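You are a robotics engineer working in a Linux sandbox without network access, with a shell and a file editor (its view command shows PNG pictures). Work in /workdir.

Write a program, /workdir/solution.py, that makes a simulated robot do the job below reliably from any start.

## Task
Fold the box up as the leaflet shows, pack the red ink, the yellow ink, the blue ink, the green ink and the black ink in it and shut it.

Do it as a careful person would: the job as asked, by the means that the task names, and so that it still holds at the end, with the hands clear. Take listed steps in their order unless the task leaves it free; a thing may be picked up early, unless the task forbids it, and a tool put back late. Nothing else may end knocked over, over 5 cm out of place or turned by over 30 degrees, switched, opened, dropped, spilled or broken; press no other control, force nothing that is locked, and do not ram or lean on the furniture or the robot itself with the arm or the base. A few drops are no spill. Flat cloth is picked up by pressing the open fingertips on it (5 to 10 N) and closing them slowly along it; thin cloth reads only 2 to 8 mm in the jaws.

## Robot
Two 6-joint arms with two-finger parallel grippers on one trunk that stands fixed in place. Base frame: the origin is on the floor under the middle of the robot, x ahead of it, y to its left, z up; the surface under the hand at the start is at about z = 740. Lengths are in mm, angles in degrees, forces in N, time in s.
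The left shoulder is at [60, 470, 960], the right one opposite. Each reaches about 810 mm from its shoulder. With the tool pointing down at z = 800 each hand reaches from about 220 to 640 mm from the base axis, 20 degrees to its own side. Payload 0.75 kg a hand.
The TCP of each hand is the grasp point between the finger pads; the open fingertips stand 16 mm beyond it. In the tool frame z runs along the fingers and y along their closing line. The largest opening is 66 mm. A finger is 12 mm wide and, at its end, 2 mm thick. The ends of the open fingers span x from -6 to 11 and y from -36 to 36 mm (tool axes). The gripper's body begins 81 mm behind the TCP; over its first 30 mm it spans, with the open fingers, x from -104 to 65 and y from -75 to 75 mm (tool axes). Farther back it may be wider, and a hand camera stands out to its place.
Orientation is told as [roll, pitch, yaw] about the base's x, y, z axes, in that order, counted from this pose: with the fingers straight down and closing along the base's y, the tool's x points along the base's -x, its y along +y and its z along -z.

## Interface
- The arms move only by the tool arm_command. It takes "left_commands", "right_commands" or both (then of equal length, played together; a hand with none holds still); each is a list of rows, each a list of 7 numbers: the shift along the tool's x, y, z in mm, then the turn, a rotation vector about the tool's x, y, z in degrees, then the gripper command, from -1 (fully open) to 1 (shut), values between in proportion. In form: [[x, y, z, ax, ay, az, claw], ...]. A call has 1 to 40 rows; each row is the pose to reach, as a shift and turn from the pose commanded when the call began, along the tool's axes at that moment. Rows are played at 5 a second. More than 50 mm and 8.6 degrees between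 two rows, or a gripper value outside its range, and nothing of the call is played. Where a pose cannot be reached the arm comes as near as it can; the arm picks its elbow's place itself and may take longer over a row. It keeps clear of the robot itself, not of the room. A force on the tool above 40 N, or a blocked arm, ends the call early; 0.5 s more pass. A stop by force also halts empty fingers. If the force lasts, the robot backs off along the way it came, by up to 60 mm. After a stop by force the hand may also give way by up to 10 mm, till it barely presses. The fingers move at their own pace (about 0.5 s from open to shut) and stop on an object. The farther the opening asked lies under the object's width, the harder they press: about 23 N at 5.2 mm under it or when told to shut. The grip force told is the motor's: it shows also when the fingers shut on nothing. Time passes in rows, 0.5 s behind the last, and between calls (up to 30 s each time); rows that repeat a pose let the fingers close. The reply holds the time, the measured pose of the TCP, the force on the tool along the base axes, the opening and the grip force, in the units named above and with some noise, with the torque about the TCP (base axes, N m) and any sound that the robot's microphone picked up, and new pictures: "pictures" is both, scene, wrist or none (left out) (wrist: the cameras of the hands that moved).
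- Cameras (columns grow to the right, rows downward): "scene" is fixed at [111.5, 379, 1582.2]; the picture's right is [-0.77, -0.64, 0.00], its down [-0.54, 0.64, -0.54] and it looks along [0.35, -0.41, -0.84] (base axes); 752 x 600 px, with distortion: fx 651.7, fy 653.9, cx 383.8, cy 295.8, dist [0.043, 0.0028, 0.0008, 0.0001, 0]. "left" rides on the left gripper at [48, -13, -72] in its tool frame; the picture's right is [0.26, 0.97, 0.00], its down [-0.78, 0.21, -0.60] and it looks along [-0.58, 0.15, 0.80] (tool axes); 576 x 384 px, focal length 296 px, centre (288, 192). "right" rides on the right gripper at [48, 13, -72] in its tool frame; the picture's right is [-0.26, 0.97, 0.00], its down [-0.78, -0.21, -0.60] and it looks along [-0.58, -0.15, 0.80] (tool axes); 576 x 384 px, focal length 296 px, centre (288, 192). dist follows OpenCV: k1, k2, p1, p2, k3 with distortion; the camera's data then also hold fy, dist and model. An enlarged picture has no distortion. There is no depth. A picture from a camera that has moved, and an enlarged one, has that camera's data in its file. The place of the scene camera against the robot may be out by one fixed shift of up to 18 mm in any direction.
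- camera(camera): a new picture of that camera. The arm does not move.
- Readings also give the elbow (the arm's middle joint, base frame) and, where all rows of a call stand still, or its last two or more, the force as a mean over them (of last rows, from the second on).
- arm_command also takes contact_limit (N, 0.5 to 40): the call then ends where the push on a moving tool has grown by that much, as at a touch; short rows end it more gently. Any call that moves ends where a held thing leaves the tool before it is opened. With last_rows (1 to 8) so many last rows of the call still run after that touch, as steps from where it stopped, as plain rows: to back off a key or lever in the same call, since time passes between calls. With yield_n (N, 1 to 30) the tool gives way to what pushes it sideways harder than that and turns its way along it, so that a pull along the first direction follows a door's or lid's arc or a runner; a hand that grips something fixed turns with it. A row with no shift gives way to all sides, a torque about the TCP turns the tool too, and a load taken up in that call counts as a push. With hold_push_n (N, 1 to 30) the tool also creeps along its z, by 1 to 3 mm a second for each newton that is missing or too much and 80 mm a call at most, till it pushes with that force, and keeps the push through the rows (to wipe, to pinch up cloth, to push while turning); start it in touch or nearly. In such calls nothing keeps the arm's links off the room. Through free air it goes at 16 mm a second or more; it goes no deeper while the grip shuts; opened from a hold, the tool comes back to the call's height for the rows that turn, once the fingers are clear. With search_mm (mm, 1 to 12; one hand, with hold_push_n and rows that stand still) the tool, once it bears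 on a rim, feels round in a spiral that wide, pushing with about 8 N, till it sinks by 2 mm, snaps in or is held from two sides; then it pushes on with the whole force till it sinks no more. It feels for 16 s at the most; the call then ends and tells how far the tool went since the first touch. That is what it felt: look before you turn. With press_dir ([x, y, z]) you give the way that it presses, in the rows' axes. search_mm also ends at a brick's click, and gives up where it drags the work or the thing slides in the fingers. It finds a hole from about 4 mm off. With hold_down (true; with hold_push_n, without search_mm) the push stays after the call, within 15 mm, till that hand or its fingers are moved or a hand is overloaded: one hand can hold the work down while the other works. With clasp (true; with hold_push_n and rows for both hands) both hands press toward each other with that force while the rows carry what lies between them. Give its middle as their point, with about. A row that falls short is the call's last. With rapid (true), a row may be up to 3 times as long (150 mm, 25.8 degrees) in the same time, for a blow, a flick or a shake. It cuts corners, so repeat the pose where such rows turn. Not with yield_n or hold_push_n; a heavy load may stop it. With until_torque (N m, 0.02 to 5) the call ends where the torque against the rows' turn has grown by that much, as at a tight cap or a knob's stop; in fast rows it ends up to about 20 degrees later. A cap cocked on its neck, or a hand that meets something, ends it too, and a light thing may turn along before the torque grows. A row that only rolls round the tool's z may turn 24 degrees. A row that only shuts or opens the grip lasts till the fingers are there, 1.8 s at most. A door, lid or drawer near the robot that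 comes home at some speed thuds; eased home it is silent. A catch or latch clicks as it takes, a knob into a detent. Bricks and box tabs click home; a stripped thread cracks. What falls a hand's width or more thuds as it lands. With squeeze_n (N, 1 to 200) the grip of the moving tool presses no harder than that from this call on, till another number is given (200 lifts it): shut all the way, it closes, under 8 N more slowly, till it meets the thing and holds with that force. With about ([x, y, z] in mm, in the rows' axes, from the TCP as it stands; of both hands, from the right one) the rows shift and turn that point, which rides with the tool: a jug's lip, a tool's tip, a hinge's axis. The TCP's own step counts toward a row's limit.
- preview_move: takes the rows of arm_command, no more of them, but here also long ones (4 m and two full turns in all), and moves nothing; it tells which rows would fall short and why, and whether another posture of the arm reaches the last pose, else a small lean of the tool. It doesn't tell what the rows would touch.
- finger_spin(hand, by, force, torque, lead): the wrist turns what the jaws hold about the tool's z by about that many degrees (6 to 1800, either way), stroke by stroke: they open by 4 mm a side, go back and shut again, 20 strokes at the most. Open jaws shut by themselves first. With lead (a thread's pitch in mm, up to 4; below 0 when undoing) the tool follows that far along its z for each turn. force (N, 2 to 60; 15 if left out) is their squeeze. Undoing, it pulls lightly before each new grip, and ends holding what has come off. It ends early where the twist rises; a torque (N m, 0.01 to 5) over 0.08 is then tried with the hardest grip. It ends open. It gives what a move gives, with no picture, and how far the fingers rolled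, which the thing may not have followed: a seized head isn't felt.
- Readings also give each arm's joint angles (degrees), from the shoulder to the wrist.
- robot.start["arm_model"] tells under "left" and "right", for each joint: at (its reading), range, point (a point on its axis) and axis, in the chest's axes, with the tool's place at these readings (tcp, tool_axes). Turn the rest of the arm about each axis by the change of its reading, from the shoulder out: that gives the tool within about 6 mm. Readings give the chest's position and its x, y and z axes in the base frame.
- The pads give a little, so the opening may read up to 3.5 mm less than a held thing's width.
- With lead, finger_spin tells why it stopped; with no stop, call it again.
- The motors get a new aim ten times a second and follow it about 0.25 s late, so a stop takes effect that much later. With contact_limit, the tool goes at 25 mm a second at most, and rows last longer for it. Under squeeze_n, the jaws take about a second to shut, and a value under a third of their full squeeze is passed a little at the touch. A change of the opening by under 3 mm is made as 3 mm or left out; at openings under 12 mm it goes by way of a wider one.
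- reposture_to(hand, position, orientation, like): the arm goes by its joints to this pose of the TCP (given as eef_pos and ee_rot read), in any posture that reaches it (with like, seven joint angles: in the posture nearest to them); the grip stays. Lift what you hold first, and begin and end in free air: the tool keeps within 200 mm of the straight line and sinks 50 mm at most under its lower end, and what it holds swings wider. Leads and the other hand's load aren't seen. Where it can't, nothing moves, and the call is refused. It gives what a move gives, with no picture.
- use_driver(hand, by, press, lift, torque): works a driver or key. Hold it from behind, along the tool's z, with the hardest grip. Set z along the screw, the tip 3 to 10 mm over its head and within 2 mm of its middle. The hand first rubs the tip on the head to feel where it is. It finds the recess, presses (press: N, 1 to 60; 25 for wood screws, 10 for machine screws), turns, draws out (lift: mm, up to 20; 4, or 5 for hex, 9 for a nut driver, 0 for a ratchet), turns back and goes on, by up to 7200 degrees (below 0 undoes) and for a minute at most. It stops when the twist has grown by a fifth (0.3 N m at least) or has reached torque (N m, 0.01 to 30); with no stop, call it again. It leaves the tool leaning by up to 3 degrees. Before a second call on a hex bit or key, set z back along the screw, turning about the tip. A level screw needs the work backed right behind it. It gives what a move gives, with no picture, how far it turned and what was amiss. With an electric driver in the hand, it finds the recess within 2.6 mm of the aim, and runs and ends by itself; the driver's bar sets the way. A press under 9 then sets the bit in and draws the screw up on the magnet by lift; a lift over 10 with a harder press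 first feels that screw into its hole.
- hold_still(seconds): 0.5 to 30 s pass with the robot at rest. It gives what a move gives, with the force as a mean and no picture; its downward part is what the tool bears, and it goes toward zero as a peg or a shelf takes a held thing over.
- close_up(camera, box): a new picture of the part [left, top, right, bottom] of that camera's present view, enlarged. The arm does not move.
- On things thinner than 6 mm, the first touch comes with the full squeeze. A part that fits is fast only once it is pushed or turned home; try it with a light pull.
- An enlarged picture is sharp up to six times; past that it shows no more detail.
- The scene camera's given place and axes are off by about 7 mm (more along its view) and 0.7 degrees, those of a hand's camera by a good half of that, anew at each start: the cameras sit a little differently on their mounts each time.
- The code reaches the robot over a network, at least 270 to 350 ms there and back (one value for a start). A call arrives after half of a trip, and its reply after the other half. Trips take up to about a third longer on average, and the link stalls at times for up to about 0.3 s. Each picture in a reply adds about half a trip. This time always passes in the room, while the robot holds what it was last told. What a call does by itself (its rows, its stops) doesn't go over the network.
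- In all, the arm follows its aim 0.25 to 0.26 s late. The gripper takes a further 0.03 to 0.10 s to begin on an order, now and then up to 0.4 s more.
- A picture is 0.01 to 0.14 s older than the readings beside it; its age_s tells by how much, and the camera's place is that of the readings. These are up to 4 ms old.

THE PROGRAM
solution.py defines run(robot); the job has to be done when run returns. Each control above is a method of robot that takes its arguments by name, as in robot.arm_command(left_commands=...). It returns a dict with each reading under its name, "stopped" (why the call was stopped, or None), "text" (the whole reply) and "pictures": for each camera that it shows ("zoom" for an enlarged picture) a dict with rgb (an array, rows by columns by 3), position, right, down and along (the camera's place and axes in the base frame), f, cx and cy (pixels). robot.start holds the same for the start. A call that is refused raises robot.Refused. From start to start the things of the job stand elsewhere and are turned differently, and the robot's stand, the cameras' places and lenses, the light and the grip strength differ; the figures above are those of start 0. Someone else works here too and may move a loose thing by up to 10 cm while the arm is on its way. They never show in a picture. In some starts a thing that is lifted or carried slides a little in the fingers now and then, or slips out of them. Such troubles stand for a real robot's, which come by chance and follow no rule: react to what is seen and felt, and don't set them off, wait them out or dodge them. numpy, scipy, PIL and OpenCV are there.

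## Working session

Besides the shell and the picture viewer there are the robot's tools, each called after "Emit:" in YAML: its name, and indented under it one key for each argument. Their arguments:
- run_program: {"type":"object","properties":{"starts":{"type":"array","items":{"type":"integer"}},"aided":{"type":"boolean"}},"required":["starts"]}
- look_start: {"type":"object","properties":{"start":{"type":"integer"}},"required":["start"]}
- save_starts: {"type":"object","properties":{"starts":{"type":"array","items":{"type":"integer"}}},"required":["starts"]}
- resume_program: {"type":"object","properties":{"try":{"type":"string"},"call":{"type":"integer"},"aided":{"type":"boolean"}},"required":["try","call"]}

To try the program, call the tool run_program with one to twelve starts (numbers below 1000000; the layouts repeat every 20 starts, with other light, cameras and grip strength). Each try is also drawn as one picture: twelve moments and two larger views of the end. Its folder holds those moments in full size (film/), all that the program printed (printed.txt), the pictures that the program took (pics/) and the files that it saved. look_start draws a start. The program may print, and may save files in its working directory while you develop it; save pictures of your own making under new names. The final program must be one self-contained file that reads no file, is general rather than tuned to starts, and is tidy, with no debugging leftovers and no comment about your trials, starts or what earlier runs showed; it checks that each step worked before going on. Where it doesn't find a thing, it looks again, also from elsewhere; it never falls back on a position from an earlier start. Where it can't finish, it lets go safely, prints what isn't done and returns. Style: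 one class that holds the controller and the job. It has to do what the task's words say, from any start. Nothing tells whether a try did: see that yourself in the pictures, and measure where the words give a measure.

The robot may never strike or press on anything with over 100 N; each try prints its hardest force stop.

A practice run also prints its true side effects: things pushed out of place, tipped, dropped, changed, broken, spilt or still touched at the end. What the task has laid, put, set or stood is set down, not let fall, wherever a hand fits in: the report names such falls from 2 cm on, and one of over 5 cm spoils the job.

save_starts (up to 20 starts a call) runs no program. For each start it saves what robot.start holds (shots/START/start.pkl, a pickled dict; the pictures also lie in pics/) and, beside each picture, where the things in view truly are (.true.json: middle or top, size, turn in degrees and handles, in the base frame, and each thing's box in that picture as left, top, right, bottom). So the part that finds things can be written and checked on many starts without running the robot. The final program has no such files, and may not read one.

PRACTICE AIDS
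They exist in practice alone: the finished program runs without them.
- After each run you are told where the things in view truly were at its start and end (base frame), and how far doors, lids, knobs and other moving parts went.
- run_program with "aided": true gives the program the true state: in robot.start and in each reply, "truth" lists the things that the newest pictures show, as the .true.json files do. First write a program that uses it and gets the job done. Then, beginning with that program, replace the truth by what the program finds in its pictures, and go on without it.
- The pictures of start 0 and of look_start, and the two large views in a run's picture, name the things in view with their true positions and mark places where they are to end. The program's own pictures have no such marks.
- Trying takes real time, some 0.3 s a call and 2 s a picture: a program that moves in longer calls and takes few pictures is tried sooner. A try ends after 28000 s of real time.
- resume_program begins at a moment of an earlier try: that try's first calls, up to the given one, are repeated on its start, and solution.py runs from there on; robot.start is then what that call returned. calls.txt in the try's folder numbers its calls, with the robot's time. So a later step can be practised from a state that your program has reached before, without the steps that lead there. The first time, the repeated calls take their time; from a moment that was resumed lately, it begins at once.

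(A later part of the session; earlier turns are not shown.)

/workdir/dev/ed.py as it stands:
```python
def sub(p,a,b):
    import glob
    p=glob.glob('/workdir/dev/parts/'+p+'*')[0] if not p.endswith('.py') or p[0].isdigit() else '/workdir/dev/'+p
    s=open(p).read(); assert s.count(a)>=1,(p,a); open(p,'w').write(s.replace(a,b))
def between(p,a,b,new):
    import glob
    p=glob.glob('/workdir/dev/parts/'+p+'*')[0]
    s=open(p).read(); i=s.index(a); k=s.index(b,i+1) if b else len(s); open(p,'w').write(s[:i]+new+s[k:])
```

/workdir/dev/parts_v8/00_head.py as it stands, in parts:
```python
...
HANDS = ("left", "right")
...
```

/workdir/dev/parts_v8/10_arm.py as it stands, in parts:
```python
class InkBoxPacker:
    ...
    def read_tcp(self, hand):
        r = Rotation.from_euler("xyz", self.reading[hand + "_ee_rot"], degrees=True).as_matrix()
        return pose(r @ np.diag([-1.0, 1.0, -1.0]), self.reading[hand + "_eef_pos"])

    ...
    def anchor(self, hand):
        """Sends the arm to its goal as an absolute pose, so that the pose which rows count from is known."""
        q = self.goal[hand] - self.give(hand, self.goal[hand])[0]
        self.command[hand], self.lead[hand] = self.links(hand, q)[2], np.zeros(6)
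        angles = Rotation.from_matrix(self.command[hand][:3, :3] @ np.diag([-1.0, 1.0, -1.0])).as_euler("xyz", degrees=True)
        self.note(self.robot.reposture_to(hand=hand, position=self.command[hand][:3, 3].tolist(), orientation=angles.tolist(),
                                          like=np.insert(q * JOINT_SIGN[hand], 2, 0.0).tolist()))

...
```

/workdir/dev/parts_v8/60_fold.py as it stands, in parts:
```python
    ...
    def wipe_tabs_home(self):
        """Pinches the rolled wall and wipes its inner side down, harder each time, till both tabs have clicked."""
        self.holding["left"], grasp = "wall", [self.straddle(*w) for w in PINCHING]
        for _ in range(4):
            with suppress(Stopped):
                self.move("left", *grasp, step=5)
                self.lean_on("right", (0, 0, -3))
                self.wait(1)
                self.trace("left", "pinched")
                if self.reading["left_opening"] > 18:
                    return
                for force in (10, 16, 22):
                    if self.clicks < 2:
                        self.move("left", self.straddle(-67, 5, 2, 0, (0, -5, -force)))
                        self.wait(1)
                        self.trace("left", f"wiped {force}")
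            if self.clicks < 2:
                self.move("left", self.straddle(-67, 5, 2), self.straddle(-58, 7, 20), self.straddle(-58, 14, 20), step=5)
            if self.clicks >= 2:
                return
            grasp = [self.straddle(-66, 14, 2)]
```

```bash
cd /workdir/dev; PYTHONPATH=. python /tmp/e.py && diff -r parts_v8 parts; python build.py dev; timeout 500 python dry.py 4,17 | tail -20
```

```text
cal Traceback (most recent call last):
  File "/workdir/dev/dry.py", line 60, in dry
    for h in HANDS: j.park(h)
                    ~~~~~~^^^
  File "<string>", line 551, in park
  File "<string>", line 532, in travel
AttributeError: 'Dev' object has no attribute 'adrift'

# 4 time 0 [] []
cal Traceback (most recent call last):
  File "/workdir/dev/dry.py", line 60, in dry
    for h in HANDS: j.park(h)
                    ~~~~~~^^^
  File "<string>", line 551, in park
  File "<string>", line 532, in travel
AttributeError: 'Dev' object has no attribute 'adrift'

# 17 time 0 [] []
Traceback (most recent call last):
  File "/tmp/e.py", line 20, in <module>
    sub('00','''        self.command = {h: self.read_tcp(h) for h in HANDS}
    ~~~^^^^^^^^^^^^^^^^^^^^^^^^^^^^^^^^^^^^^^^^^^^^^^^^^^^^^^^^^^^^^^^^^^^^
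    ''','''        self.command, self.adrift = {h: self.read_tcp(h) for h in HANDS}, set()
    ^^^^^^^^^^^^^^^^^^^^^^^^^^^^^^^^^^^^^^^^^^^^^^^^^^^^^^^^^^^^^^^^^^^^^^^^^^^^^^^^^^^^^^
    ''')
    ^^^^
  File "/workdir/dev/ed.py", line 4, in sub
    s=open(p).read(); assert s.count(a)>=1,(p,a); open(p,'w').write(s.replace(a,b))
                             ^^^^^^^^^^^^^
AssertionError: ('/workdir/dev/parts/00_head.py', '        self.command = {h: self.read_tcp(h) for h in HANDS}\n')
```

```bash
cd /workdir/dev; cat > /tmp/e.py <<'EOF'
from ed import *
sub('10','''        self.command = {h: self.read_tcp(h) for h in HANDS}
''','''        self.command, self.adrift = {h: self.read_tcp(h) for h in HANDS}, set()
''')
sub('60','''            if self.clicks >= 2:
                return
            grasp''','''            if self.clicks >= 2:
                return
            if "left" in self.adrift:
                self.anchor("left")
            grasp''')
EOF
PYTHONPATH=. python /tmp/e.py && diff -r parts_v8 parts; python build.py dev; timeout 500 python dry.py 4,17 | tail -20
```

```text
diff -r parts_v8/10_arm.py parts/10_arm.py
14c14
<         self.command = {h: self.read_tcp(h) for h in HANDS}
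---
>         self.command, self.adrift = {h: self.read_tcp(h) for h in HANDS}, set()
170a171
>                 self.adrift = set(HANDS)
211a213
>         self.adrift.discard(hand)
239a242,243
>         if hand in self.adrift:
>             self.anchor(hand)
diff -r parts_v8/60_fold.py parts/60_fold.py
47a48
>             self.let_go("left")
191a193,194
>             if "left" in self.adrift:
>                 self.anchor("left")
diff -r parts_v8/90_job.py parts/90_job.py
14c14
<                     elif angle(wall) < 79.5 and not any("ear" in name for name in self.angles) and self.tries[f"fold the {wall} further"] < 2:
---
>                     elif angle(wall) < 79.5 and not any(name.endswith(" ear") for name in self.angles) and self.tries[f"fold the {wall} further"] < 2:
# 4 time 1228 [] [' black left 0.0 [390.  72. 747.] [366.  -81.1 750. ] [ 0.2 -0.3 -0.9]']
    fold the near front ear in hands=16[56,-92,23]
    crease the front wall's top hands=16[0,-66,7]
    roll the front wall in till it clicks hands=19[44,-95,131]
    raise the back wall rlow=20[0,261,13]
# 17 time 1275 [] [' black left -0.3 [568.   2. 747.] [366.  -81.1 750. ] [ 0.4 -0.3 -0.9]']
    cal rdq=13[83,63,106]
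    fold the near front ear in hands=16[56,-92,23]
    crease the front wall's top hands=16[0,-66,7]
    roll the front wall in till it clicks hands=19[44,-95,131]
    raise the back wall rlow=20[0,261,13]
```

Emit:
run_program:
  starts: [104,116,117,113,115,107,100,102,106,108,111,112]
  aided: true

```text
start 104: the program ran to its end; ended at 1322 s after 651 calls; force stops 0; side effects: none; picture: runs/061_start104/film.png
truly, at the start (base frame, mm): box middle [429.0, -182.0, 741.0], turned 179.0 degrees; red ink middle [392.0, 164.0, 750.0], turned 130.0 degrees; box inside top [429.0, -184.0, 743.0], turned 179.0 degrees; yellow ink middle [282.0, 188.0, 750.0], turned 66.0 degrees; blue ink middle [524.0, 110.0, 750.0], turned -58.0 degrees; green ink middle [303.0, 55.0, 750.0], turned 103.0 degrees; black ink middle [390.0, 72.0, 750.0], turned -116.0 degrees; box right front ear middle [315.0, -83.0, 741.0], turned to -0.0 degrees (shut 90.0, open 0.0); box right side middle [314.0, -181.0, 741.0], turned to 0.0 degrees (shut 90.0, open 0.0); box front wall middle [430.0, -86.0, 741.0], turned to -0.0 degrees (shut 90.0, open 0.0); box wall top middle [431.0, -59.0, 741.0], turned to -0.0 degrees (shut 90.0, open 0.0); box inner wall middle [431.0, -32.0, 741.0], turned to 0.0 degrees (shut 90.0, open 0.0); box right back ear middle [313.0, -276.0, 741.0], turned to 0.0 degrees (shut 90.0, open 0.0); box back wall middle [428.0, -278.0, 741.0], turned to -0.0 degrees (shut 90.0, open 0.0); box left front ear middle [546.0, -86.0, 741.0], turned to -0.0 degrees (shut 90.0, open 0.0); box left side middle [545.0, -183.0, 741.0], turned to 0.0 degrees (shut 90.0, open 0.0)
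truly, at the end (base frame, mm): box middle [369.0, -79.0, 741.0], turned 180.0 degrees; box inside top [369.0, -80.0, 743.0], turned 180.0 degrees; box back wall middle [369.0, -151.0, 766.0], turned to 87.4 degrees (shut 90.0, open 0.0); box right back ear middle [304.0, -147.0, 766.0], turned to 89.4 degrees (shut 90.0, open 0.0); box left back ear middle [433.0, -147.0, 766.0], turned to 89.4 degrees (shut 90.0, open 0.0); box lid middle [369.0, -86.0, 788.0], turned to 94.2 degrees (shut 90.0, open 0.0); box right lid wing middle [281.0, -83.0, 769.0], turned to 87.8 degrees (shut 90.0, open 0.0); box right side middle [277.0, -78.0, 766.0], turned to 89.6 degrees (shut 90.0, open 0.0); box left lid wing middle [456.0, -84.0, 769.0], turned to 89.0 degrees (shut 90.0, open 0.0); box left side middle [461.0, -79.0, 766.0], turned to 89.6 degrees (shut 90.0, open 0.0)
truly, parts that move: box right front ear turns from 90 (shut) to 0 (open) degrees: -0 at the start, -12 to 141.6 on the way, 89.6 at the end; box right side turns from 90 (shut) to 0 (open) degrees: 0 at the start, 0 to 140.3 on the way, 89.6 at the end; box front wall turns from 90 (shut) to 0 (open) degrees: -0 at the start, -0.1 to 90.4 on the way, 89.5 at the end; box wall top turns from 90 (shut) to 0 (open) degrees: -0 at the start, -0.3 to 97.7 on the way, 81.6 at the end; box inner wall turns from 90 (shut) to 0 (open) degrees: 0 at the start, 0 to 108.6 on the way, 97.5 at the end; box right back ear turns from 90 (shut) to 0 (open) degrees: 0 at the start, -11.9 to 140.3 on the way, 89.4 at the end; box back wall turns from 90 (shut) to 0 (open) degrees: -0 at the start, -0.7 to 90.5 on the way, 87.4 at the end; box left front ear turns from 90 (shut) to 0 (open) degrees: -0 at the start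, -5.3 to 142.5 on the way, 89.6 at the end
  e(1 0 0)  | bw=26
   502 carry red left 8.2 [387.2 165.9 747. ] [ 323.3 -108.6  750. ] [ 0.3 -0.2 -0.9]
   506 inks red[389 164]e1 blue[523 111]e1
   508 took [ -22 -245    6] F [ 4 -4  4]  d(-1 -0 -0) op40/33
   519 inks red[ 322 -109]e1
   522 see q0.95 (365 -80 180)  e(1 -0 0)  | 
   522 packed red 1.1321256809908355
== 522 t1078 pack the yellow ink
   522 carry yellow left 7.6 [277.3 189.7 747. ] [ 407.7 -107.7  750. ] [ 0.1 -0.5 -0.9]
   527 inks yellow[278 188]e2 green[301  54]e1 black[387  73]e2
   529 took [  86 -266    8] F [ 1 -2  4]  d(-1 0 -0) op40/33
   540 inks yellow[ 407 -108]e1
   543 see q0.98 (366 -80 180)  e(1 0 0)  | 
   543 packed yellow 1.414070438953725
== 543 t1116 pack the blue ink
   543 carry blue left 8.8 [523.5 110.9 747. ] [323.2 -54.1 750. ] [ 0.1 -0.1 -1. ]
   548 inks blue[522 110]e1
   550 took [-156 -188    7] F [1 0 6]  d(-1 -0 -0) op41/33
   561 inks red[ 323 -108]e1 blue[321 -51]e1
   564 see q0.95 (365 -80 180)  e(1 -0 0)  | 
   564 packed blue 3.1173773540173024
== 564 t1151 pack the green ink
   564 carry green right 6.2 [300.8  54.5 747. ] [407.6 -53.2 750. ] [ 0.1  0.2 -1. ]
   570 inks green[303  58]e3
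   572 took [  63 -137    6] F [ 1 -2  7]  d(-1 0 -0) op41/33
   583 inks yellow[ 408 -107]e2 green[408 -54]e2
   586 see q0.98 (366 -80 180)  e(0 0 0)  | 
   586 packed green 0.9111185193653819
== 586 t1194 pack the black ink
   586 carry black right 0.9 [386.7  72.6 747. ] [367.2 -80.9 750. ] [ 0.2  0.3 -0.9]
   591 inks black[390  74]e3
   593 took [ -24 -152    4] F [ 7 11  3]  d(-0 -0 -0) op41/33
   604 inks red[ 325 -108]e1 yellow[ 409 -108]e2 green[409 -55]e2 black[371 -81]e2
   607 see q0.97 (366 -80 180)  e(0 0 0)  | 
   607 packed black 4.148907031411877
== 607 t1228 shut the lid
   617 see q0.96 (365 -80 180)  e(1 0 0)  | 
   620 up [ 1 87 99] F [7 6 4] bw=87 lid=8 d(-1 -0 -0) op60/0
   621 ajar [ 1 56 52] F [7 4 7] iw=98 bw=90 lid=59 fbe=90 d(-1 -0 -0) op64/2
   625 see q0.85 (366 -80 180)  e(1 0 0)  | 
   626 at flap [  1 -69 101] F [ 6 -7  4] nbe=90 d(-1 -0 -0) op50/0
   627 bent [  1 -51  82] F [  6 -11   4] flap=119 lid=63 d(-1 -0 -0) op50/0
   628 tuck 70 [  2 -51  69] F [ 0 -1  3] flap=122 lid=67 d(-2 -0 -0) op50/0
   629 tuck 79 [  2 -55  55] F [ 0 -1  2] lid=75 d(-2 -0 -0) op50/0
   630 off [   1 -103   85] F [-6  7 -7] flap=95 lid=78 d(-2 -1 -0) op50/0
   631 down [ 2 52 28] F [ 6  5 10] bw=88 flap=86 lid=94 d(-2 -1 -0) op64/3
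   639 see q0.93 (366 -79 180) lid:92 e(2 0 0)  | 
END t1321 651

start 116: the program ran to its end; ended at 1199 s after 586 calls; force stops 0; side effects: none; picture: runs/061_start116/film.png
truly, at the start (base frame, mm): box middle [379.0, -236.0, 741.0], turned -158.0 degrees; red ink middle [466.0, 114.0, 750.0], turned -22.0 degrees; box inside top [379.0, -237.0, 743.0], turned -158.0 degrees; yellow ink middle [533.0, 113.0, 750.0], turned 91.0 degrees; blue ink middle [560.0, -121.0, 750.0], turned 25.0 degrees; green ink middle [424.0, -10.0, 750.0], turned 82.0 degrees; black ink middle [349.0, 105.0, 750.0], turned 144.0 degrees; box wall top middle [333.0, -121.0, 741.0], turned to -0.0 degrees (shut 90.0, open 0.0); box front wall middle [343.0, -147.0, 741.0], turned to -0.0 degrees (shut 90.0, open 0.0); box inner wall middle [323.0, -96.0, 741.0], turned to 0.0 degrees (shut 90.0, open 0.0); box right front ear middle [235.0, -188.0, 741.0], turned to -0.0 degrees (shut 90.0, open 0.0); box left front ear middle [450.0, -103.0, 741.0], turned to -0.0 degrees (shut 90.0, open 0.0); box right side middle [271.0, -278.0, 741.0], turned to 0.0 degrees (shut 90.0, open 0.0); box left side middle [486.0, -193.0, 741.0], turned to 0.0 degrees (shut 90.0, open 0.0); box back wall middle [414.0, -325.0, 741.0], turned to -0.0 degrees (shut 90.0, open 0.0); box right back ear middle [307.0, -367.0, 741.0], turned to 0.0 degrees (shut 90.0, open 0.0)
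truly, at the end (base frame, mm): box middle [360.0, -86.0, 741.0], turned 180.0 degrees; red ink middle [466.0, 114.0, 750.0], turned -22.0 degrees; box inside top [360.0, -87.0, 743.0], turned 180.0 degrees; yellow ink middle [533.0, 113.0, 750.0], turned 91.0 degrees; blue ink middle [559.0, -9.0, 750.0], turned 33.0 degrees; green ink middle [422.0, 45.0, 750.0], turned 86.0 degrees; black ink middle [349.0, 105.0, 750.0], turned 144.0 degrees; box lid flap middle [359.0, -337.0, 822.0], turned to 1.3 degrees (shut 90.0, open 0.0); box lid middle [359.0, -263.0, 778.0], turned to 25.5 degrees (shut 90.0, open 0.0); box right lid wing middle [254.0, -265.0, 780.0], turned to 0.3 degrees (shut 90.0, open 0.0); box left lid wing middle [464.0, -266.0, 780.0], turned to 0.3 degrees (shut 90.0, open 0.0); box back wall middle [360.0, -181.0, 743.0], turned to 4.4 degrees (shut 90.0, open 0.0); box right back ear middle [295.0, -157.0, 766.0], turned to 82.1 degrees (shut 90.0, open 0.0); box left back ear middle [425.0, -157.0, 766.0], turned to 83.2 degrees (shut 90.0, open 0.0); box right side middle [268.0, -85.0, 766.0], turned to 88.9 degrees (shut 90.0, open 0.0)
truly, parts that move: box wall top turns from 90 (shut) to 0 (open) degrees: -0 at the start, -0.3 to 98.1 on the way, 82.9 at the end; box front wall turns from 90 (shut) to 0 (open) degrees: -0 at the start, -0.2 to 90.4 on the way, 89.4 at the end; box inner wall turns from 90 (shut) to 0 (open) degrees: 0 at the start, -0.1 to 108.6 on the way, 96.2 at the end; box right front ear turns from 90 (shut) to 0 (open) degrees: -0 at the start, -10.4 to 138.5 on the way, 89.6 at the end; box left front ear turns from 90 (shut) to 0 (open) degrees: -0 at the start, -6.3 to 143.3 on the way, 89.6 at the end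; box right side turns from 90 (shut) to 0 (open) degrees: 0 at the start, 0 to 139.5 on the way, 88.9 at the end; box left side turns from 90 (shut) to 0 (open) degrees: 0 at the start, 0 to 137.5 on the way, 88.9 at the end; box back wall turns from 90 (shut) to 0 (open) degrees: -0 at the start, -0.7 to 4.8 on the way, 4.4 at the end
421 see q0.84 (348 -188 180) fw:43 e(0 1 1)  | wt=11 fw=43 iw=6
== 421 t849 crease the front wall's top
   433 see q0.80 (340 -98 180)  e(1 0 1)  | fw=39
   441 see q0.79 (340 -96 180)  e(2 1 1)  | 
   443 bent [ 52 -89  58] F [  5 -13   7] wt=48 fw=65 iw=15 d(-2 -1 -1) op16/0
   448 see q0.81 (341 -95 180) wt:31 e(1 0 1)  | wt=28 fw=43 iw=6
== 450 t909 roll the front wall in till it clicks
   459 see q0.79 (341 -96 180)  e(1 1 1)  | 
   468 see q0.79 (341 -95 180)  e(1 1 1)  | 
   470 rolled [ 51 -70  22] F [ 5 -8  7] wt=98 fw=90 iw=55 nfe=92 ns=90 fs=90 d(-1 -1 -1) op40/2
   474 pinched [ 48 -68  12] F [-2  2 -3] wt=72 iw=108 ffe=90 d(-0 6 0) op9/14
   ! 475 ['heard: click, click']
   476 wiped 10 [ 48 -68   8] F [ 0  4 19] wt=80 iw=100 d(-0 4 -1) op9/13
   486 see q0.83 (339 -98 180) fw:90 e(1 -1 1)  | 
== 486 t969 raise the back wall
   493 see q0.79 (339 -98 180)  e(1 -0 1)  | 
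   498 see q0.77 (339 -99 180)  e(2 1 1)  | 
   502 see q0.93 (361 -83 180)  e(2 0 1)  | 
   507 under [  3 271  39] F [-7  0 -9]  d(-5 -7 0) op0/24
   509 100 [  7  42 198] F [ 7  7 -1] bw=5 lid=13 flap=3 d(-8 -4 0) op0/25
   514 see q0.92 (366 -79 180) bw:8 e(3 0 0)  | 
== 514 t1021 raise the back wall
   519 under [ -3 271  39] F [-7  1 -8] lid=23 d(-2 -5 -0) op0/25
   521 100 [  2  39 196] F [ 7  7 -3] lid=28 d(-3 -1 -1) op0/25
   526 see q0.90 (367 -78 180) bw:6 e(2 -0 1)  | 
== 526 t1052 raise the back wall
   531 under [  0 268  39] F [-7  1 -8] lid=25 d(-2 -4 -0) op0/25
   533 100 [  3  39 197] F [ 8  7 -2] lid=28 d(-1 0 -1) op0/25
   538 see q0.91 (367 -79 180) bw:6 e(3 -0 1)  | 
== 538 t1082 raise the back wall
   543 under [ -5 267  39] F [-7 -1 -8] lid=25 d(-1 -5 -1) op0/25
   545 100 [  1  42 196] F [ 8  9 -3] lid=28 d(-2 -2 -1) op0/25
   550 see q0.90 (366 -78 180) bw:6 e(2 -0 1)  | 
== 550 t1112 raise the back wall
   555 under [ -1 267  41] F [-6  0 -8] lid=25 d(-2 -4 -0) op0/25
   557 100 [  4  38 195] F [ 6  7 -1] wt=83 iw=97 lid=28 d(-2 0 -1) op0/26
   562 see q0.92 (366 -79 180) bw:6 e(3 0 1)  | 
== 562 t1142 raise the back wall
   567 under [  1 268  40] F [-7 -1 -8] lid=25 d(-3 -4 -0) op0/26
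   569 100 [  6  39 196] F [ 7  7 -2] lid=28 d(-4 -0 -0) op0/25
   574 see q0.91 (367 -79 181) bw:6 e(2 -0 1)  | 
Stopped: could not raise the back wall. Not done: raise the back wall; fold the near wing in; fold the far wing in; fold the flap; pack the red ink; pack the yellow ink; pack the blue ink; pack the green ink; pack the black ink; shut the lid.
END t1199 586

start 117: the program ran to its end; ended at 1309 s after 687 calls; force stops 0; side effects: none; picture: runs/061_start117/film.png
truly, at the start (base frame, mm): box middle [410.0, -250.0, 741.0], turned 166.0 degrees; red ink middle [515.0, 45.0, 750.0], turned -5.0 degrees; box inside top [409.0, -251.0, 743.0], turned 166.0 degrees; yellow ink middle [382.0, 56.0, 750.0], turned -14.0 degrees; blue ink middle [594.0, -146.0, 750.0], turned -88.0 degrees; green ink middle [302.0, -16.0, 750.0], turned 153.0 degrees; black ink middle [537.0, -29.0, 750.0], turned -56.0 degrees; box left back ear middle [499.0, -370.0, 741.0], turned to 0.0 degrees (shut 90.0, open 0.0); box left lid wing middle [467.0, -459.0, 741.0], turned to 0.0 degrees (shut 90.0, open 0.0); box back wall middle [387.0, -343.0, 741.0], turned to -0.0 degrees (shut 90.0, open 0.0); box lid middle [365.0, -431.0, 741.0], turned to -0.0 degrees (shut 90.0, open 0.0); box left side middle [522.0, -277.0, 741.0], turned to 0.0 degrees (shut 90.0, open 0.0); box right front ear middle [321.0, -128.0, 741.0], turned to -0.0 degrees (shut 90.0, open 0.0); box inner wall middle [446.0, -104.0, 741.0], turned to 0.0 degrees (shut 90.0, open 0.0); box wall top middle [439.0, -130.0, 741.0], turned to -0.0 degrees (shut 90.0, open 0.0); box lid flap middle [345.0, -514.0, 741.0], turned to 0.0 degrees (shut 90.0, open 0.0)
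truly, at the end (base frame, mm): box middle [366.0, -70.0, 741.0], turned -180.0 degrees; box inside top [366.0, -71.0, 743.0], turned -180.0 degrees; box back wall middle [367.0, -142.0, 766.0], turned to 87.5 degrees (shut 90.0, open 0.0); box right back ear middle [302.0, -139.0, 766.0], turned to 89.6 degrees (shut 90.0, open 0.0); box lid middle [366.0, -77.0, 787.0], turned to 94.7 degrees (shut 90.0, open 0.0); box right lid wing middle [279.0, -75.0, 769.0], turned to 87.8 degrees (shut 90.0, open 0.0); box right side middle [275.0, -70.0, 766.0], turned to 89.6 degrees (shut 90.0, open 0.0); box left lid wing middle [454.0, -74.0, 769.0], turned to 87.8 degrees (shut 90.0, open 0.0); box leaflet middle [734.0, -310.0, 873.0], turned -90.0 degrees
truly, parts that move: box left back ear turns from 90 (shut) to 0 (open) degrees: 0 at the start, -6.6 to 144 on the way, 89.6 at the end; box left lid wing turns from 90 (shut) to 0 (open) degrees: 0 at the start, 0 to 146 on the way, 87.8 at the end; box back wall turns from 90 (shut) to 0 (open) degrees: -0 at the start, -0.7 to 90.5 on the way, 87.5 at the end; box lid turns from 90 (shut) to 0 (open) degrees: -0 at the start, -10.7 to 94.7 on the way, 94.7 at the end; box left side turns from 90 (shut) to 0 (open) degrees: 0 at the start, 0 to 137.7 on the way, 89.6 at the end; box right front ear turns from 90 (shut) to 0 (open) degrees: -0 at the start, -9 to 143.3 on the way, 89.6 at the end; box inner wall turns from 90 (shut) to 0 (open) degrees: 0 at the start, -0.7 to 108.9 on the way, 96.5 at the end; box wall top turns from 90 (shut) to 0 (open) degrees: -0 at the start, -1 to 98.1 on the way, 82.5 at the end
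ry red left 8.2 [482.4  64.  747.1] [ 321.7 -105.2  750.1] [ 0.2 -0.2 -0.9]
   542 inks red[483  64]e6 blue[ 601 -159]e12 black[564   3]e9
   544 took [-121 -147    6] F [-1  0  6]  d(1 5 -0) op41/21
   555 inks red[ 321 -104]e2
   558 see q0.88 (364 -77 180)  e(-1 -4 0)  | 
   558 packed red 1.8698515434924596
== 558 t1083 pack the yellow ink
   558 carry yellow left 7.8 [384.1  53.7 747.1] [ 406.6 -105.3  750.1] [ 0.2 -0.5 -0.9]
   563 inks yellow[385  51]e5 blue[ 599 -154]e8 green[303  44]e4
   565 took [ -21 -131    5] F [ 3 -4  4]  d(1 4 -0) op41/21
   576 inks yellow[ 406 -105]e3 blue[ 598 -152]e6
   579 see q0.98 (364 -78 180)  e(-0 -4 0)  | 
   579 packed yellow 1.2760621425379433
== 579 t1117 pack the blue ink
   579 carry blue right 5.0 [ 598.1 -152.3  747.1] [321.4 -51.5 750.1] [ 0.3  0.2 -0.9]
   585 inks blue[ 596 -151]e4
   587 took [-231   70    6] F [10  5  4]  d(0 4 -0) op41/21
   598 inks blue[322 -51]e4 green[302  50]e5
   601 see q0.94 (365 -77 180)  e(-1 -4 0)  | 
   601 packed blue 0.7833000505283053
== 601 t1158 pack the green ink
   601 carry green right 6.2 [301.5  50.2 747.1] [406.9 -50.7 750.1] [ 0.  0. -1.]
   606 inks green[303  48]e4
   608 took [  59 -130    8] F [1 1 7]  d(1 4 -0) op41/21
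   619 inks blue[321 -52]e3 green[407 -53]e3
   622 see q0.96 (364 -77 180)  e(-1 -5 0)  | 
   622 packed green 2.965859061021634
== 622 t1190 pack the black ink
   622 carry black left -0.1 [564.    2.9 747.1] [365.3 -77.6 750.1] [ 0.4 -0.3 -0.9]
   628 inks black[562   3]e7
   630 took [-198  -83    6] F [ 13 -11   3]  d(1 5 -0) op41/21
   641 inks red[ 319 -106]e2 yellow[ 406 -105]e4 green[417 -54]e4 black[364 -78]e3
   644 see q0.97 (364 -78 180)  e(-1 -2 -1)  | 
   644 packed black 1.8332104799832007
== 644 t1230 shut the lid
   653 see q0.92 (364 -76 180)  e(-1 -5 -1)  | 
   656 up [ -2  82 100] F [6 5 5] bw=90 lid=7 d(1 5 1) op59/0
   657 ajar [ 0 51 53] F [5 3 6] fbe=90 lid=62 d(1 2 1) op63/2
   661 see q0.91 (364 -76 180)  e(-1 -2 -1)  | nbe=90
   662 at flap [ -2 -74  92] F [ 5 -6  3]  d(1 2 1) op50/0
   663 bent [ -2 -54  74] F [  6 -10   4] flap=116 d(1 2 1) op50/0
   664 tuck 70 [ -3 -54  68] F [ 1 -2  4] lid=68 d(1 2 1) op50/0
   665 tuck 79 [  2 -57  56] F [-1  0  3] bw=87 lid=78 flap=112 d(0 1 -0) op50/0
   666 off [   1 -104   86] F [-6  6 -6] flap=94 d(0 -0 -0) op50/0
   667 down [-2 51 29] F [ 3  3 10] lid=94 flap=86 d(0 -1 -0) op64/3
   675 VISION q0.86 (365 -72 180) lid:95 e(-1 -2 0) fbe-13 bw-5 nbe-12 | 
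END t1309 687

start 113: the program ran to its end; ended at 1185 s after 609 calls; force stops 0; side effects: none; picture: runs/061_start113/film.png
truly, at the start (base frame, mm): box middle [318.0, -250.0, 741.0], turned -177.0 degrees; red ink middle [367.0, -19.0, 750.0], turned -31.0 degrees; box inside top [318.0, -252.0, 743.0], turned -177.0 degrees; yellow ink middle [461.0, -28.0, 750.0], turned -13.0 degrees; blue ink middle [462.0, 100.0, 750.0], turned -64.0 degrees; green ink middle [601.0, -33.0, 750.0], turned -180.0 degrees; black ink middle [347.0, 57.0, 750.0], turned 3.0 degrees; box left back ear middle [438.0, -338.0, 741.0], turned to 0.0 degrees (shut 90.0, open 0.0); box left lid wing middle [433.0, -433.0, 741.0], turned to 0.0 degrees (shut 90.0, open 0.0); box leaflet middle [658.0, -296.0, 873.0], turned -85.0 degrees; box back wall middle [323.0, -346.0, 741.0], turned to -0.0 degrees (shut 90.0, open 0.0); box lid middle [328.0, -436.0, 741.0], turned to -0.0 degrees (shut 90.0, open 0.0); box left side middle [433.0, -243.0, 741.0], turned to 0.0 degrees (shut 90.0, open 0.0); box inner wall middle [309.0, -100.0, 741.0], turned to 0.0 degrees (shut 90.0, open 0.0); box wall top middle [311.0, -127.0, 741.0], turned to -0.0 degrees (shut 90.0, open 0.0); box lid flap middle [333.0, -522.0, 741.0], turned to 0.0 degrees (shut 90.0, open 0.0)
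truly, at the end (base frame, mm): box middle [370.0, -79.0, 741.0], turned -180.0 degrees; red ink middle [328.0, -105.0, 753.0], turned -48.0 degrees; box inside top [370.0, -80.0, 743.0], turned -180.0 degrees; yellow ink middle [409.0, -105.0, 753.0], turned 0.0 degrees; blue ink middle [462.0, 100.0, 750.0], turned -64.0 degrees; green ink middle [601.0, -33.0, 750.0], turned -180.0 degrees; black ink middle [347.0, 57.0, 750.0], turned 3.0 degrees; box lid flap middle [370.0, -331.0, 820.0], turned to 1.3 degrees (shut 90.0, open 0.0); box lid middle [370.0, -256.0, 778.0], turned to 24.6 degrees (shut 90.0, open 0.0); box right lid wing middle [265.0, -259.0, 779.0], turned to 0.3 degrees (shut 90.0, open 0.0); box left lid wing middle [475.0, -259.0, 779.0], turned to 0.3 degrees (shut 90.0, open 0.0); box back wall middle [370.0, -174.0, 743.0], turned to 4.5 degrees (shut 90.0, open 0.0); box right back ear middle [305.0, -151.0, 766.0], turned to 82.1 degrees (shut 90.0, open 0.0); box left back ear middle [435.0, -150.0, 766.0], turned to 83.3 degrees (shut 90.0, open 0.0); box leaflet middle [658.0, -296.0, 873.0], turned -85.0 degrees; box right side middle [278.0, -79.0, 766.0], turned to 88.9 degrees (shut 90.0, open 0.0)
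truly, parts that move: box left back ear turns from 90 (shut) to 0 (open) degrees: 0 at the start, -5.4 to 142.8 on the way, 83.3 at the end; box left lid wing turns from 90 (shut) to 0 (open) degrees: 0 at the start, 0 to 0.5 on the way, 0.3 at the end; box back wall turns from 90 (shut) to 0 (open) degrees: -0 at the start, -0.7 to 4.7 on the way, 4.5 at the end; box lid turns from 90 (shut) to 0 (open) degrees: -0 at the start, -0 to 27.9 on the way, 24.6 at the end; box left side turns from 90 (shut) to 0 (open) degrees: 0 at the start, 0 to 137.1 on the way, 88.9 at the end; box inner wall turns from 90 (shut) to 0 (open) degrees: 0 at the start, -0.5 to 107.9 on the way, 96.5 at the end; box wall top turns from 90 (shut) to 0 (open) degrees: -0 at the start, -0.3 to 97.8 on the way, 82.5 at the end; box lid flap turns from 90 (shut) to 0 (open) degrees: 0 at the start, 0 to 2.8 on the way, 1.3 at the end
click']
   448 wiped 10 [ 45 -70   7] F [-3  9 18] iw=99 wt=81 d(1 5 -0) op9/14
   458 see q0.94 (341 -101 179) fw:90 e(-1 -2 0)  | 
== 458 t877 raise the back wall
   466 see q0.91 (342 -102 179)  e(-1 -1 0)  | 
   471 see q0.96 (342 -104 179)  e(-1 -1 -1)  | 
   475 see q0.96 (362 -82 180)  e(-1 -0 -0)  | 
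   480 under [  1 269  40] F [-6  0 -8]  d(-1 -6 0) op0/22
   482 100 [  4  42 196] F [ 7  7 -2] bw=5 lid=13 flap=3 d(-3 -4 0) op0/21
   487 see q0.97 (366 -79 180) bw:6 e(-1 1 0)  | 
== 487 t930 raise the back wall
   492 under [ -4 267  40] F [-6  0 -8] lid=23 d(2 -4 -0) op0/21
   494 100 [ -1  39 196] F [ 8  8 -2] lid=28 d(1 -1 -0) op0/21
   499 see q0.98 (365 -79 180) bw:5 e(-1 1 -0)  | 
== 499 t960 raise the back wall
   504 under [ -3 268  40] F [-7  0 -8] lid=24 d(1 -4 0) op0/21
   506 100 [  0  39 196] F [ 6  8 -3] lid=28 d(1 -1 0) op0/22
   511 see q0.97 (366 -79 180) bw:4 e(-1 -0 -0)  | 
== 511 t990 raise the back wall
   516 under [ -1 267  40] F [-6  0 -8] lid=24 d(1 -4 0) op0/21
   518 100 [ -1  39 197] F [ 7  6 -2] lid=28 d(1 -1 0) op0/21
   523 see q0.98 (366 -79 180) bw:4 e(-1 1 -0)  | 
== 523 t1021 raise the back wall
   528 under [  2 268  40] F [-6  1 -8] lid=24 d(1 -5 1) op0/21
   530 100 [ -1  41 196] F [ 7  7 -2] lid=28 d(1 -2 0) op0/21
   535 see q0.98 (365 -79 180) bw:5 e(-1 1 0)  | 
== 535 t1051 raise the back wall
   540 under [ -5 267  40] F [-6  0 -8] lid=25 d(2 -5 -0) op0/21
   542 100 [ -1  40 195] F [ 7  6 -1] lid=28 d(2 -2 -0) op0/21
   547 see q0.97 (365 -79 180) bw:4 e(-2 1 -0)  | 
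== 547 t1081 pack the red ink
   558 see q0.93 (365 -79 180)  e(-1 0 -0)  | iw=96
   558 carry red left 8.2 [272.5  45.6 747.1] [ 323.2 -107.6  750.1] [ 0.  -0.3 -0.9]
   562 inks red[274  45]e5 black[347  55]e6
   564 took [  90 -123    7] F [ 1 -3  6]  d(1 -0 0) op41/27
   575 inks red[ 324 -107]e2
   578 see q0.92 (365 -80 180)  e(-1 -1 -0)  | 
   578 packed red 0.7792130626777402
== 578 t1133 pack the yellow ink
   578 carry yellow left 7.8 [518.   47.3 747.1] [ 407.6 -108.   750.1] [ 0.4 -0.3 -0.9]
   583 inks yellow[519  47]e8 green[604 -41]e11
   585 took [-157 -127    8] F [ 3 -2  2]  d(1 1 0) op41/27
   596 inks yellow[ 407 -108]e4
   599 see q0.96 (366 -79 180)  e(-1 -1 -0)  | 
   599 packed yellow 0.6510937277268669
Stopped: could not raise the back wall. Not done: raise the back wall; fold the near wing in; fold the far wing in; fold the flap; pack the blue ink; pack the green ink; pack the black ink; shut the lid.
END t1185 609

start 115: the program ran to its end; ended at 1369 s after 716 calls; force stops 0; side effects: none; picture: runs/061_start115/film.png
truly, at the start (base frame, mm): box middle [321.0, -247.0, 741.0], turned -179.0 degrees; red ink middle [316.0, -28.0, 750.0], turned 17.0 degrees; box inside top [321.0, -249.0, 743.0], turned -179.0 degrees; yellow ink middle [436.0, -38.0, 750.0], turned 168.0 degrees; blue ink middle [494.0, 78.0, 750.0], turned 151.0 degrees; green ink middle [304.0, 57.0, 750.0], turned -156.0 degrees; black ink middle [544.0, -52.0, 750.0], turned 92.0 degrees; box leaflet middle [653.0, -307.0, 873.0], turned -91.0 degrees; box left back ear middle [438.0, -341.0, 741.0], turned to 0.0 degrees (shut 90.0, open 0.0); box left side middle [437.0, -246.0, 741.0], turned to 0.0 degrees (shut 90.0, open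 0.0); box left lid wing middle [429.0, -435.0, 741.0], turned to 0.0 degrees (shut 90.0, open 0.0); box back wall middle [322.0, -343.0, 741.0], turned to -0.0 degrees (shut 90.0, open 0.0); box lid middle [323.0, -433.0, 741.0], turned to -0.0 degrees (shut 90.0, open 0.0); box left front ear middle [435.0, -148.0, 741.0], turned to -0.0 degrees (shut 90.0, open 0.0); box front wall middle [320.0, -151.0, 741.0], turned to -0.0 degrees (shut 90.0, open 0.0); box inner wall middle [319.0, -97.0, 741.0], turned to 0.0 degrees (shut 90.0, open 0.0)
truly, at the end (base frame, mm): box middle [364.0, -68.0, 741.0], turned 179.0 degrees; box inside top [364.0, -70.0, 743.0], turned 179.0 degrees; box back wall middle [363.0, -141.0, 766.0], turned to 87.5 degrees (shut 90.0, open 0.0); box right back ear middle [298.0, -136.0, 766.0], turned to 89.6 degrees (shut 90.0, open 0.0); box leaflet middle [655.0, -306.0, 873.0], turned -90.0 degrees; box lid middle [364.0, -75.0, 787.0], turned to 94.6 degrees (shut 90.0, open 0.0); box right lid wing middle [276.0, -72.0, 769.0], turned to 87.8 degrees (shut 90.0, open 0.0); box right side middle [272.0, -67.0, 766.0], turned to 89.6 degrees (shut 90.0, open 0.0); box left lid wing middle [452.0, -74.0, 769.0], turned to 87.8 degrees (shut 90.0, open 0.0)
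truly, parts that move: box left back ear turns from 90 (shut) to 0 (open) degrees: 0 at the start, -5.8 to 142.9 on the way, 89.6 at the end; box left side turns from 90 (shut) to 0 (open) degrees: 0 at the start, 0 to 137.3 on the way, 89.6 at the end; box left lid wing turns from 90 (shut) to 0 (open) degrees: 0 at the start, 0 to 147.1 on the way, 87.8 at the end; box back wall turns from 90 (shut) to 0 (open) degrees: -0 at the start, -1 to 90.5 on the way, 87.5 at the end; box lid turns from 90 (shut) to 0 (open) degrees: -0 at the start, -10.6 to 94.6 on the way, 94.6 at the end; box left front ear turns from 90 (shut) to 0 (open) degrees: -0 at the start, -5.8 to 143.2 on the way, 89.6 at the end; box front wall turns from 90 (shut) to 0 (open) degrees: -0 at the start, -0 to 90.4 on the way, 89.5 at the end; box inner wall turns from 90 (shut) to 0 (open) degrees: 0 at the start, 0 to 109.3 on the way, 97.9 at the end
carry red left 8.2 [381.6  54.4 747. ] [ 323.9 -108.4  750. ] [ 0.2 -0.3 -0.9]
   571 inks red[382  56]e2 yellow[437 107]e3 black[565   2]e6
   573 took [ -17 -139    6] F [ 3 -4  3]  d(-0 1 -1) op41/33
   584 inks red[ 324 -108]e1
   587 see q0.93 (366 -80 181)  e(0 -1 1)  | 
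   587 packed red 1.0629072077467345
== 587 t1142 pack the yellow ink
   587 carry yellow left 7.8 [437.4 106.9 747. ] [ 408.8 -108.4  750. ] [ 0.2 -0.4 -0.9]
   592 inks yellow[437 104]e3 blue[503  72]e5 black[566  -2]e7
   594 took [ -73 -183    8] F [ 6 -4  2]  d(-0 1 -1) op41/33
   605 inks yellow[ 407 -107]e2 black[562   4]e3
   608 see q0.96 (366 -79 181)  e(1 -2 1)  | 
   608 packed yellow 1.2675835709894376
== 608 t1175 pack the blue ink
   608 carry blue left 6.4 [502.8  72.2 747. ] [323.3 -53.7 750. ] [ 0.1 -0.1 -1. ]
   613 inks blue[500  74]e2 black[563   0]e5
   615 took [-132 -155    7] F [ 4 -3  6]  d(-1 2 -1) op41/33
   626 inks red[ 324 -108]e0 blue[323 -54]e0
   629 see q0.92 (366 -80 181)  e(-0 -1 1)  | 
   629 packed blue 1.362861260812133
== 629 t1207 pack the green ink
   629 carry green right 6.2 [308.   55.7 747. ] [408.4 -53.5 750. ] [ 0.  0. -1.]
   635 inks green[311  55]e3
   637 took [  55 -137    5] F [ -4 -10   9]  d(0 1 -1) op41/33
   648 inks blue[324 -53]e2 green[409 -55]e2
   651 see q0.96 (367 -78 181)  e(-1 -3 1)  | 
   651 packed green 3.681039597705213
== 651 t1248 pack the black ink
   651 carry black left -0.8 [563.3  -0.4 747. ] [366.1 -78.8 750. ] [ 0.4 -0.3 -0.9]
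   657 inks black[564   0]e5
   659 took [-197  -79    7] F [ 3 -2  3]  d(1 3 -1) op41/33
   670 inks red[ 315 -117]e2 yellow[ 408 -103]e3 blue[325 -49]e1 green[410 -51]e2 black[363 -76]e2
   673 see q0.94 (367 -73 179)  e(1 -3 0)  | 
   673 packed black 3.024109944975408
== 673 t1287 shut the lid
   682 see q0.93 (367 -73 179)  e(1 -3 0)  | 
   685 up [ 1 85 99] F [7 5 3] bw=90 lid=6 d(-1 3 -0) op60/0
   686 ajar [ 2 53 53] F [7 4 6] fbe=90 lid=60 d(-1 1 -0) op63/1
   690 see q0.87 (368 -73 179)  e(-1 -1 0)  | 
   691 at flap [  0 -73  97] F [ 5 -6  3] nbe=90 d(1 1 -0) op50/0
   692 bent [  1 -52  78] F [  5 -10   4] flap=119 d(1 1 -0) op50/0
   693 tuck 70 [ -1 -53  68] F [-2  0  4] lid=68 d(1 1 -0) op50/0
   694 tuck 79 [  0 -57  55] F [0 0 2] bw=87 lid=80 flap=114 d(1 1 -0) op50/0
   695 off [   3 -105   89] F [-6  6 -6] flap=92 d(-0 0 -0) op50/0
   696 down [ 2 51 28] F [6 4 9] lid=94 flap=86 d(-0 -1 -0) op63/3
   704 see q0.87 (368 -70 179) lid:98 e(1 -1 0)  | 
END t1369 716

start 107: the program ran to its end; ended at 1414 s after 731 calls; force stops 0; side effects: none; picture: runs/061_start107/film.png
truly, at the start (base frame, mm): box middle [391.0, -184.0, 741.0], turned -165.0 degrees; red ink middle [510.0, 48.0, 750.0], turned -94.0 degrees; box inside top [392.0, -186.0, 743.0], turned -165.0 degrees; yellow ink middle [519.0, 167.0, 750.0], turned 17.0 degrees; blue ink middle [447.0, 61.0, 750.0], turned 88.0 degrees; green ink middle [654.0, 96.0, 750.0], turned -165.0 degrees; black ink middle [308.0, 82.0, 750.0], turned 43.0 degrees; box front wall middle [366.0, -92.0, 741.0], turned to -0.0 degrees (shut 90.0, open 0.0); box right side middle [280.0, -215.0, 741.0], turned to 0.0 degrees (shut 90.0, open 0.0); box back wall middle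 [417.0, -277.0, 741.0], turned to -0.0 degrees (shut 90.0, open 0.0); box wall top middle [358.0, -66.0, 741.0], turned to -0.0 degrees (shut 90.0, open 0.0); box left side middle [503.0, -154.0, 741.0], turned to 0.0 degrees (shut 90.0, open 0.0); box right front ear middle [254.0, -121.0, 741.0], turned to -0.0 degrees (shut 90.0, open 0.0); box inner wall middle [351.0, -40.0, 741.0], turned to 0.0 degrees (shut 90.0, open 0.0); box right back ear middle [305.0, -307.0, 741.0], turned to 0.0 degrees (shut 90.0, open 0.0); box left front ear middle [477.0, -60.0, 741.0], turned to -0.0 degrees (shut 90.0, open 0.0)
truly, at the end (base frame, mm): box middle [365.0, -65.0, 741.0], turned -178.0 degrees; box inside top [365.0, -67.0, 743.0], turned -178.0 degrees; box back wall middle [368.0, -138.0, 766.0], turned to 87.5 degrees (shut 90.0, open 0.0); box right back ear middle [303.0, -136.0, 766.0], turned to 89.6 degrees (shut 90.0, open 0.0); box left back ear middle [432.0, -131.0, 766.0], turned to 89.6 degrees (shut 90.0, open 0.0); box lid middle [365.0, -72.0, 787.0], turned to 94.8 degrees (shut 90.0, open 0.0); box right lid wing middle [277.0, -74.0, 769.0], turned to 87.8 degrees (shut 90.0, open 0.0); box right side middle [273.0, -69.0, 766.0], turned to 89.6 degrees (shut 90.0, open 0.0)
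truly, parts that move: box front wall turns from 90 (shut) to 0 (open) degrees: -0 at the start, -0.2 to 90.4 on the way, 89.4 at the end; box right side turns from 90 (shut) to 0 (open) degrees: 0 at the start, 0 to 140 on the way, 89.6 at the end; box back wall turns from 90 (shut) to 0 (open) degrees: -0 at the start, -0.8 to 90.5 on the way, 87.5 at the end; box wall top turns from 90 (shut) to 0 (open) degrees: -0 at the start, -0.8 to 97.8 on the way, 84 at the end; box left side turns from 90 (shut) to 0 (open) degrees: 0 at the start, 0 to 137.7 on the way, 89.6 at the end; box right front ear turns from 90 (shut) to 0 (open) degrees: -0 at the start, -11.3 to 141.9 on the way, 89.6 at the end; box inner wall turns from 90 (shut) to 0 (open) degrees: 0 at the start, -0.5 to 109 on the way, 95.1 at the end; box right back ear turns from 90 (shut) to 0 (open) degrees: 0 at the start, -11.3 to 142.2 on the way, 89.6 at the end
 -2.2 [665.1  93.3 747. ] [407.9 -52.3 750. ] [ 0.5 -0.3 -0.8]
   601 inks green[662  95]e3
   603 took [-296 -173    8] F [ 1 -1  4]  d(-2 1 -0) op40/33
   614 inks yellow[409 -94]e1 green[404 -51]e0
   617 VISION q0.92 (367 -68 183)  e(2 -1 1) nbe-77 | wt=84
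   617 packed green 19.011000597623582
== 617 t1200 pack the green ink
   617 carry green right 6.0 [404.3 -51.1 750. ] [407.6 -32.3 750. ] [-0.  0. -1.]
   623 inks blue[328 -42]e2 green[405 -49]e2
   625 took [-37 -20   9] F [-2 -3  8]  d(-2 1 -1) op40/33
   636 inks green[407 -33]e2
   639 VISION q0.94 (368 -68 183)  e(0 -1 1) nbe-77 | 
   639 packed green 1.6817163502419983
== 639 t1239 pack the black ink
   639 carry black left 0.5 [310.1  81.2 747. ] [367.3 -70.8 750. ] [ 0.2 -0.3 -0.9]
   645 inks yellow[409 -96]e1 black[311  80]e2
   647 took [  52 -150    6] F [ 0 -1  5]  d(-0 1 -1) op40/33
   ! 649 ['stopped in row 7 (left hand): the held thing left the tool; the commanded pose is now the measured one']
Trying to pack the black ink: stopped in row 7 (left hand): the held thing left the tool; the commanded pose is now the measured one
== 649 t1264 find the box again
   665 see q0.95 (367 -68 183) bw:29 lid:-4 flap:74 nbe:83 nW:87 fbe:84 fW:87 e(2 -1 1)  | 
   667 inks red[323 -97]e2 yellow[406 -94]e2 blue[325 -44]e2 green[404 -35]e2 black[296  23]e4
== 667 t1291 pack the black ink
   667 carry black left 1.3 [296.1  22.7 747. ] [366.  -69.3 750. ] [ 0.  -0.2 -1. ]
   672 inks red[324 -98]e1 yellow[408 -95]e0 blue[326 -45]e2 black[297  23]e2
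   674 took [ 68 -94   7] F [0 0 5]  d(-2 1 -1) op40/33
   685 inks red[ 319 -100]e1 yellow[407 -94]e1 green[412 -32]e1 black[366 -68]e1
   688 see q0.96 (367 -68 183)  e(2 -1 1)  | 
   688 packed black 1.5405345707973306
== 688 t1330 shut the lid
   697 see q0.95 (367 -68 183)  e(1 -1 1)  | 
   700 up [  0  85 100] F [6 4 3] bw=89 lid=6 d(-1 1 0) op60/0
   701 ajar [ 1 52 52] F [4 3 7] nbe=90 lid=62 fbe=90 d(-1 1 0) op63/1
   705 see q0.88 (367 -68 183)  e(2 -1 0)  | 
   706 at flap [  2 -74  94] F [ 5 -6  3]  d(-2 2 -0) op50/0
   707 bent [  2 -54  75] F [  4 -10   4] flap=117 d(-2 2 -0) op50/0
   708 tuck 70 [  2 -54  68] F [ 3 -4  3] lid=69 d(-2 2 -0) op50/0
   709 tuck 79 [  2 -58  56] F [-1  0  3] lid=77 flap=114 d(-3 2 -0) op50/0
   710 off [   4 -103   88] F [-5  6 -6] bw=86 lid=81 flap=93 d(-3 -0 -1) op50/0
   711 down [ 2 51 29] F [2 2 9] lid=93 flap=86 d(-3 -0 -1) op63/2
   719 VISION q0.93 (368 -67 183) lid:94 e(2 1 1) fbe-13 | 
END t1414 731

start 100: the program ran to its end; ended at 1259 s after 658 calls; force stops 0; side effects: none; picture: runs/061_start100/film.png
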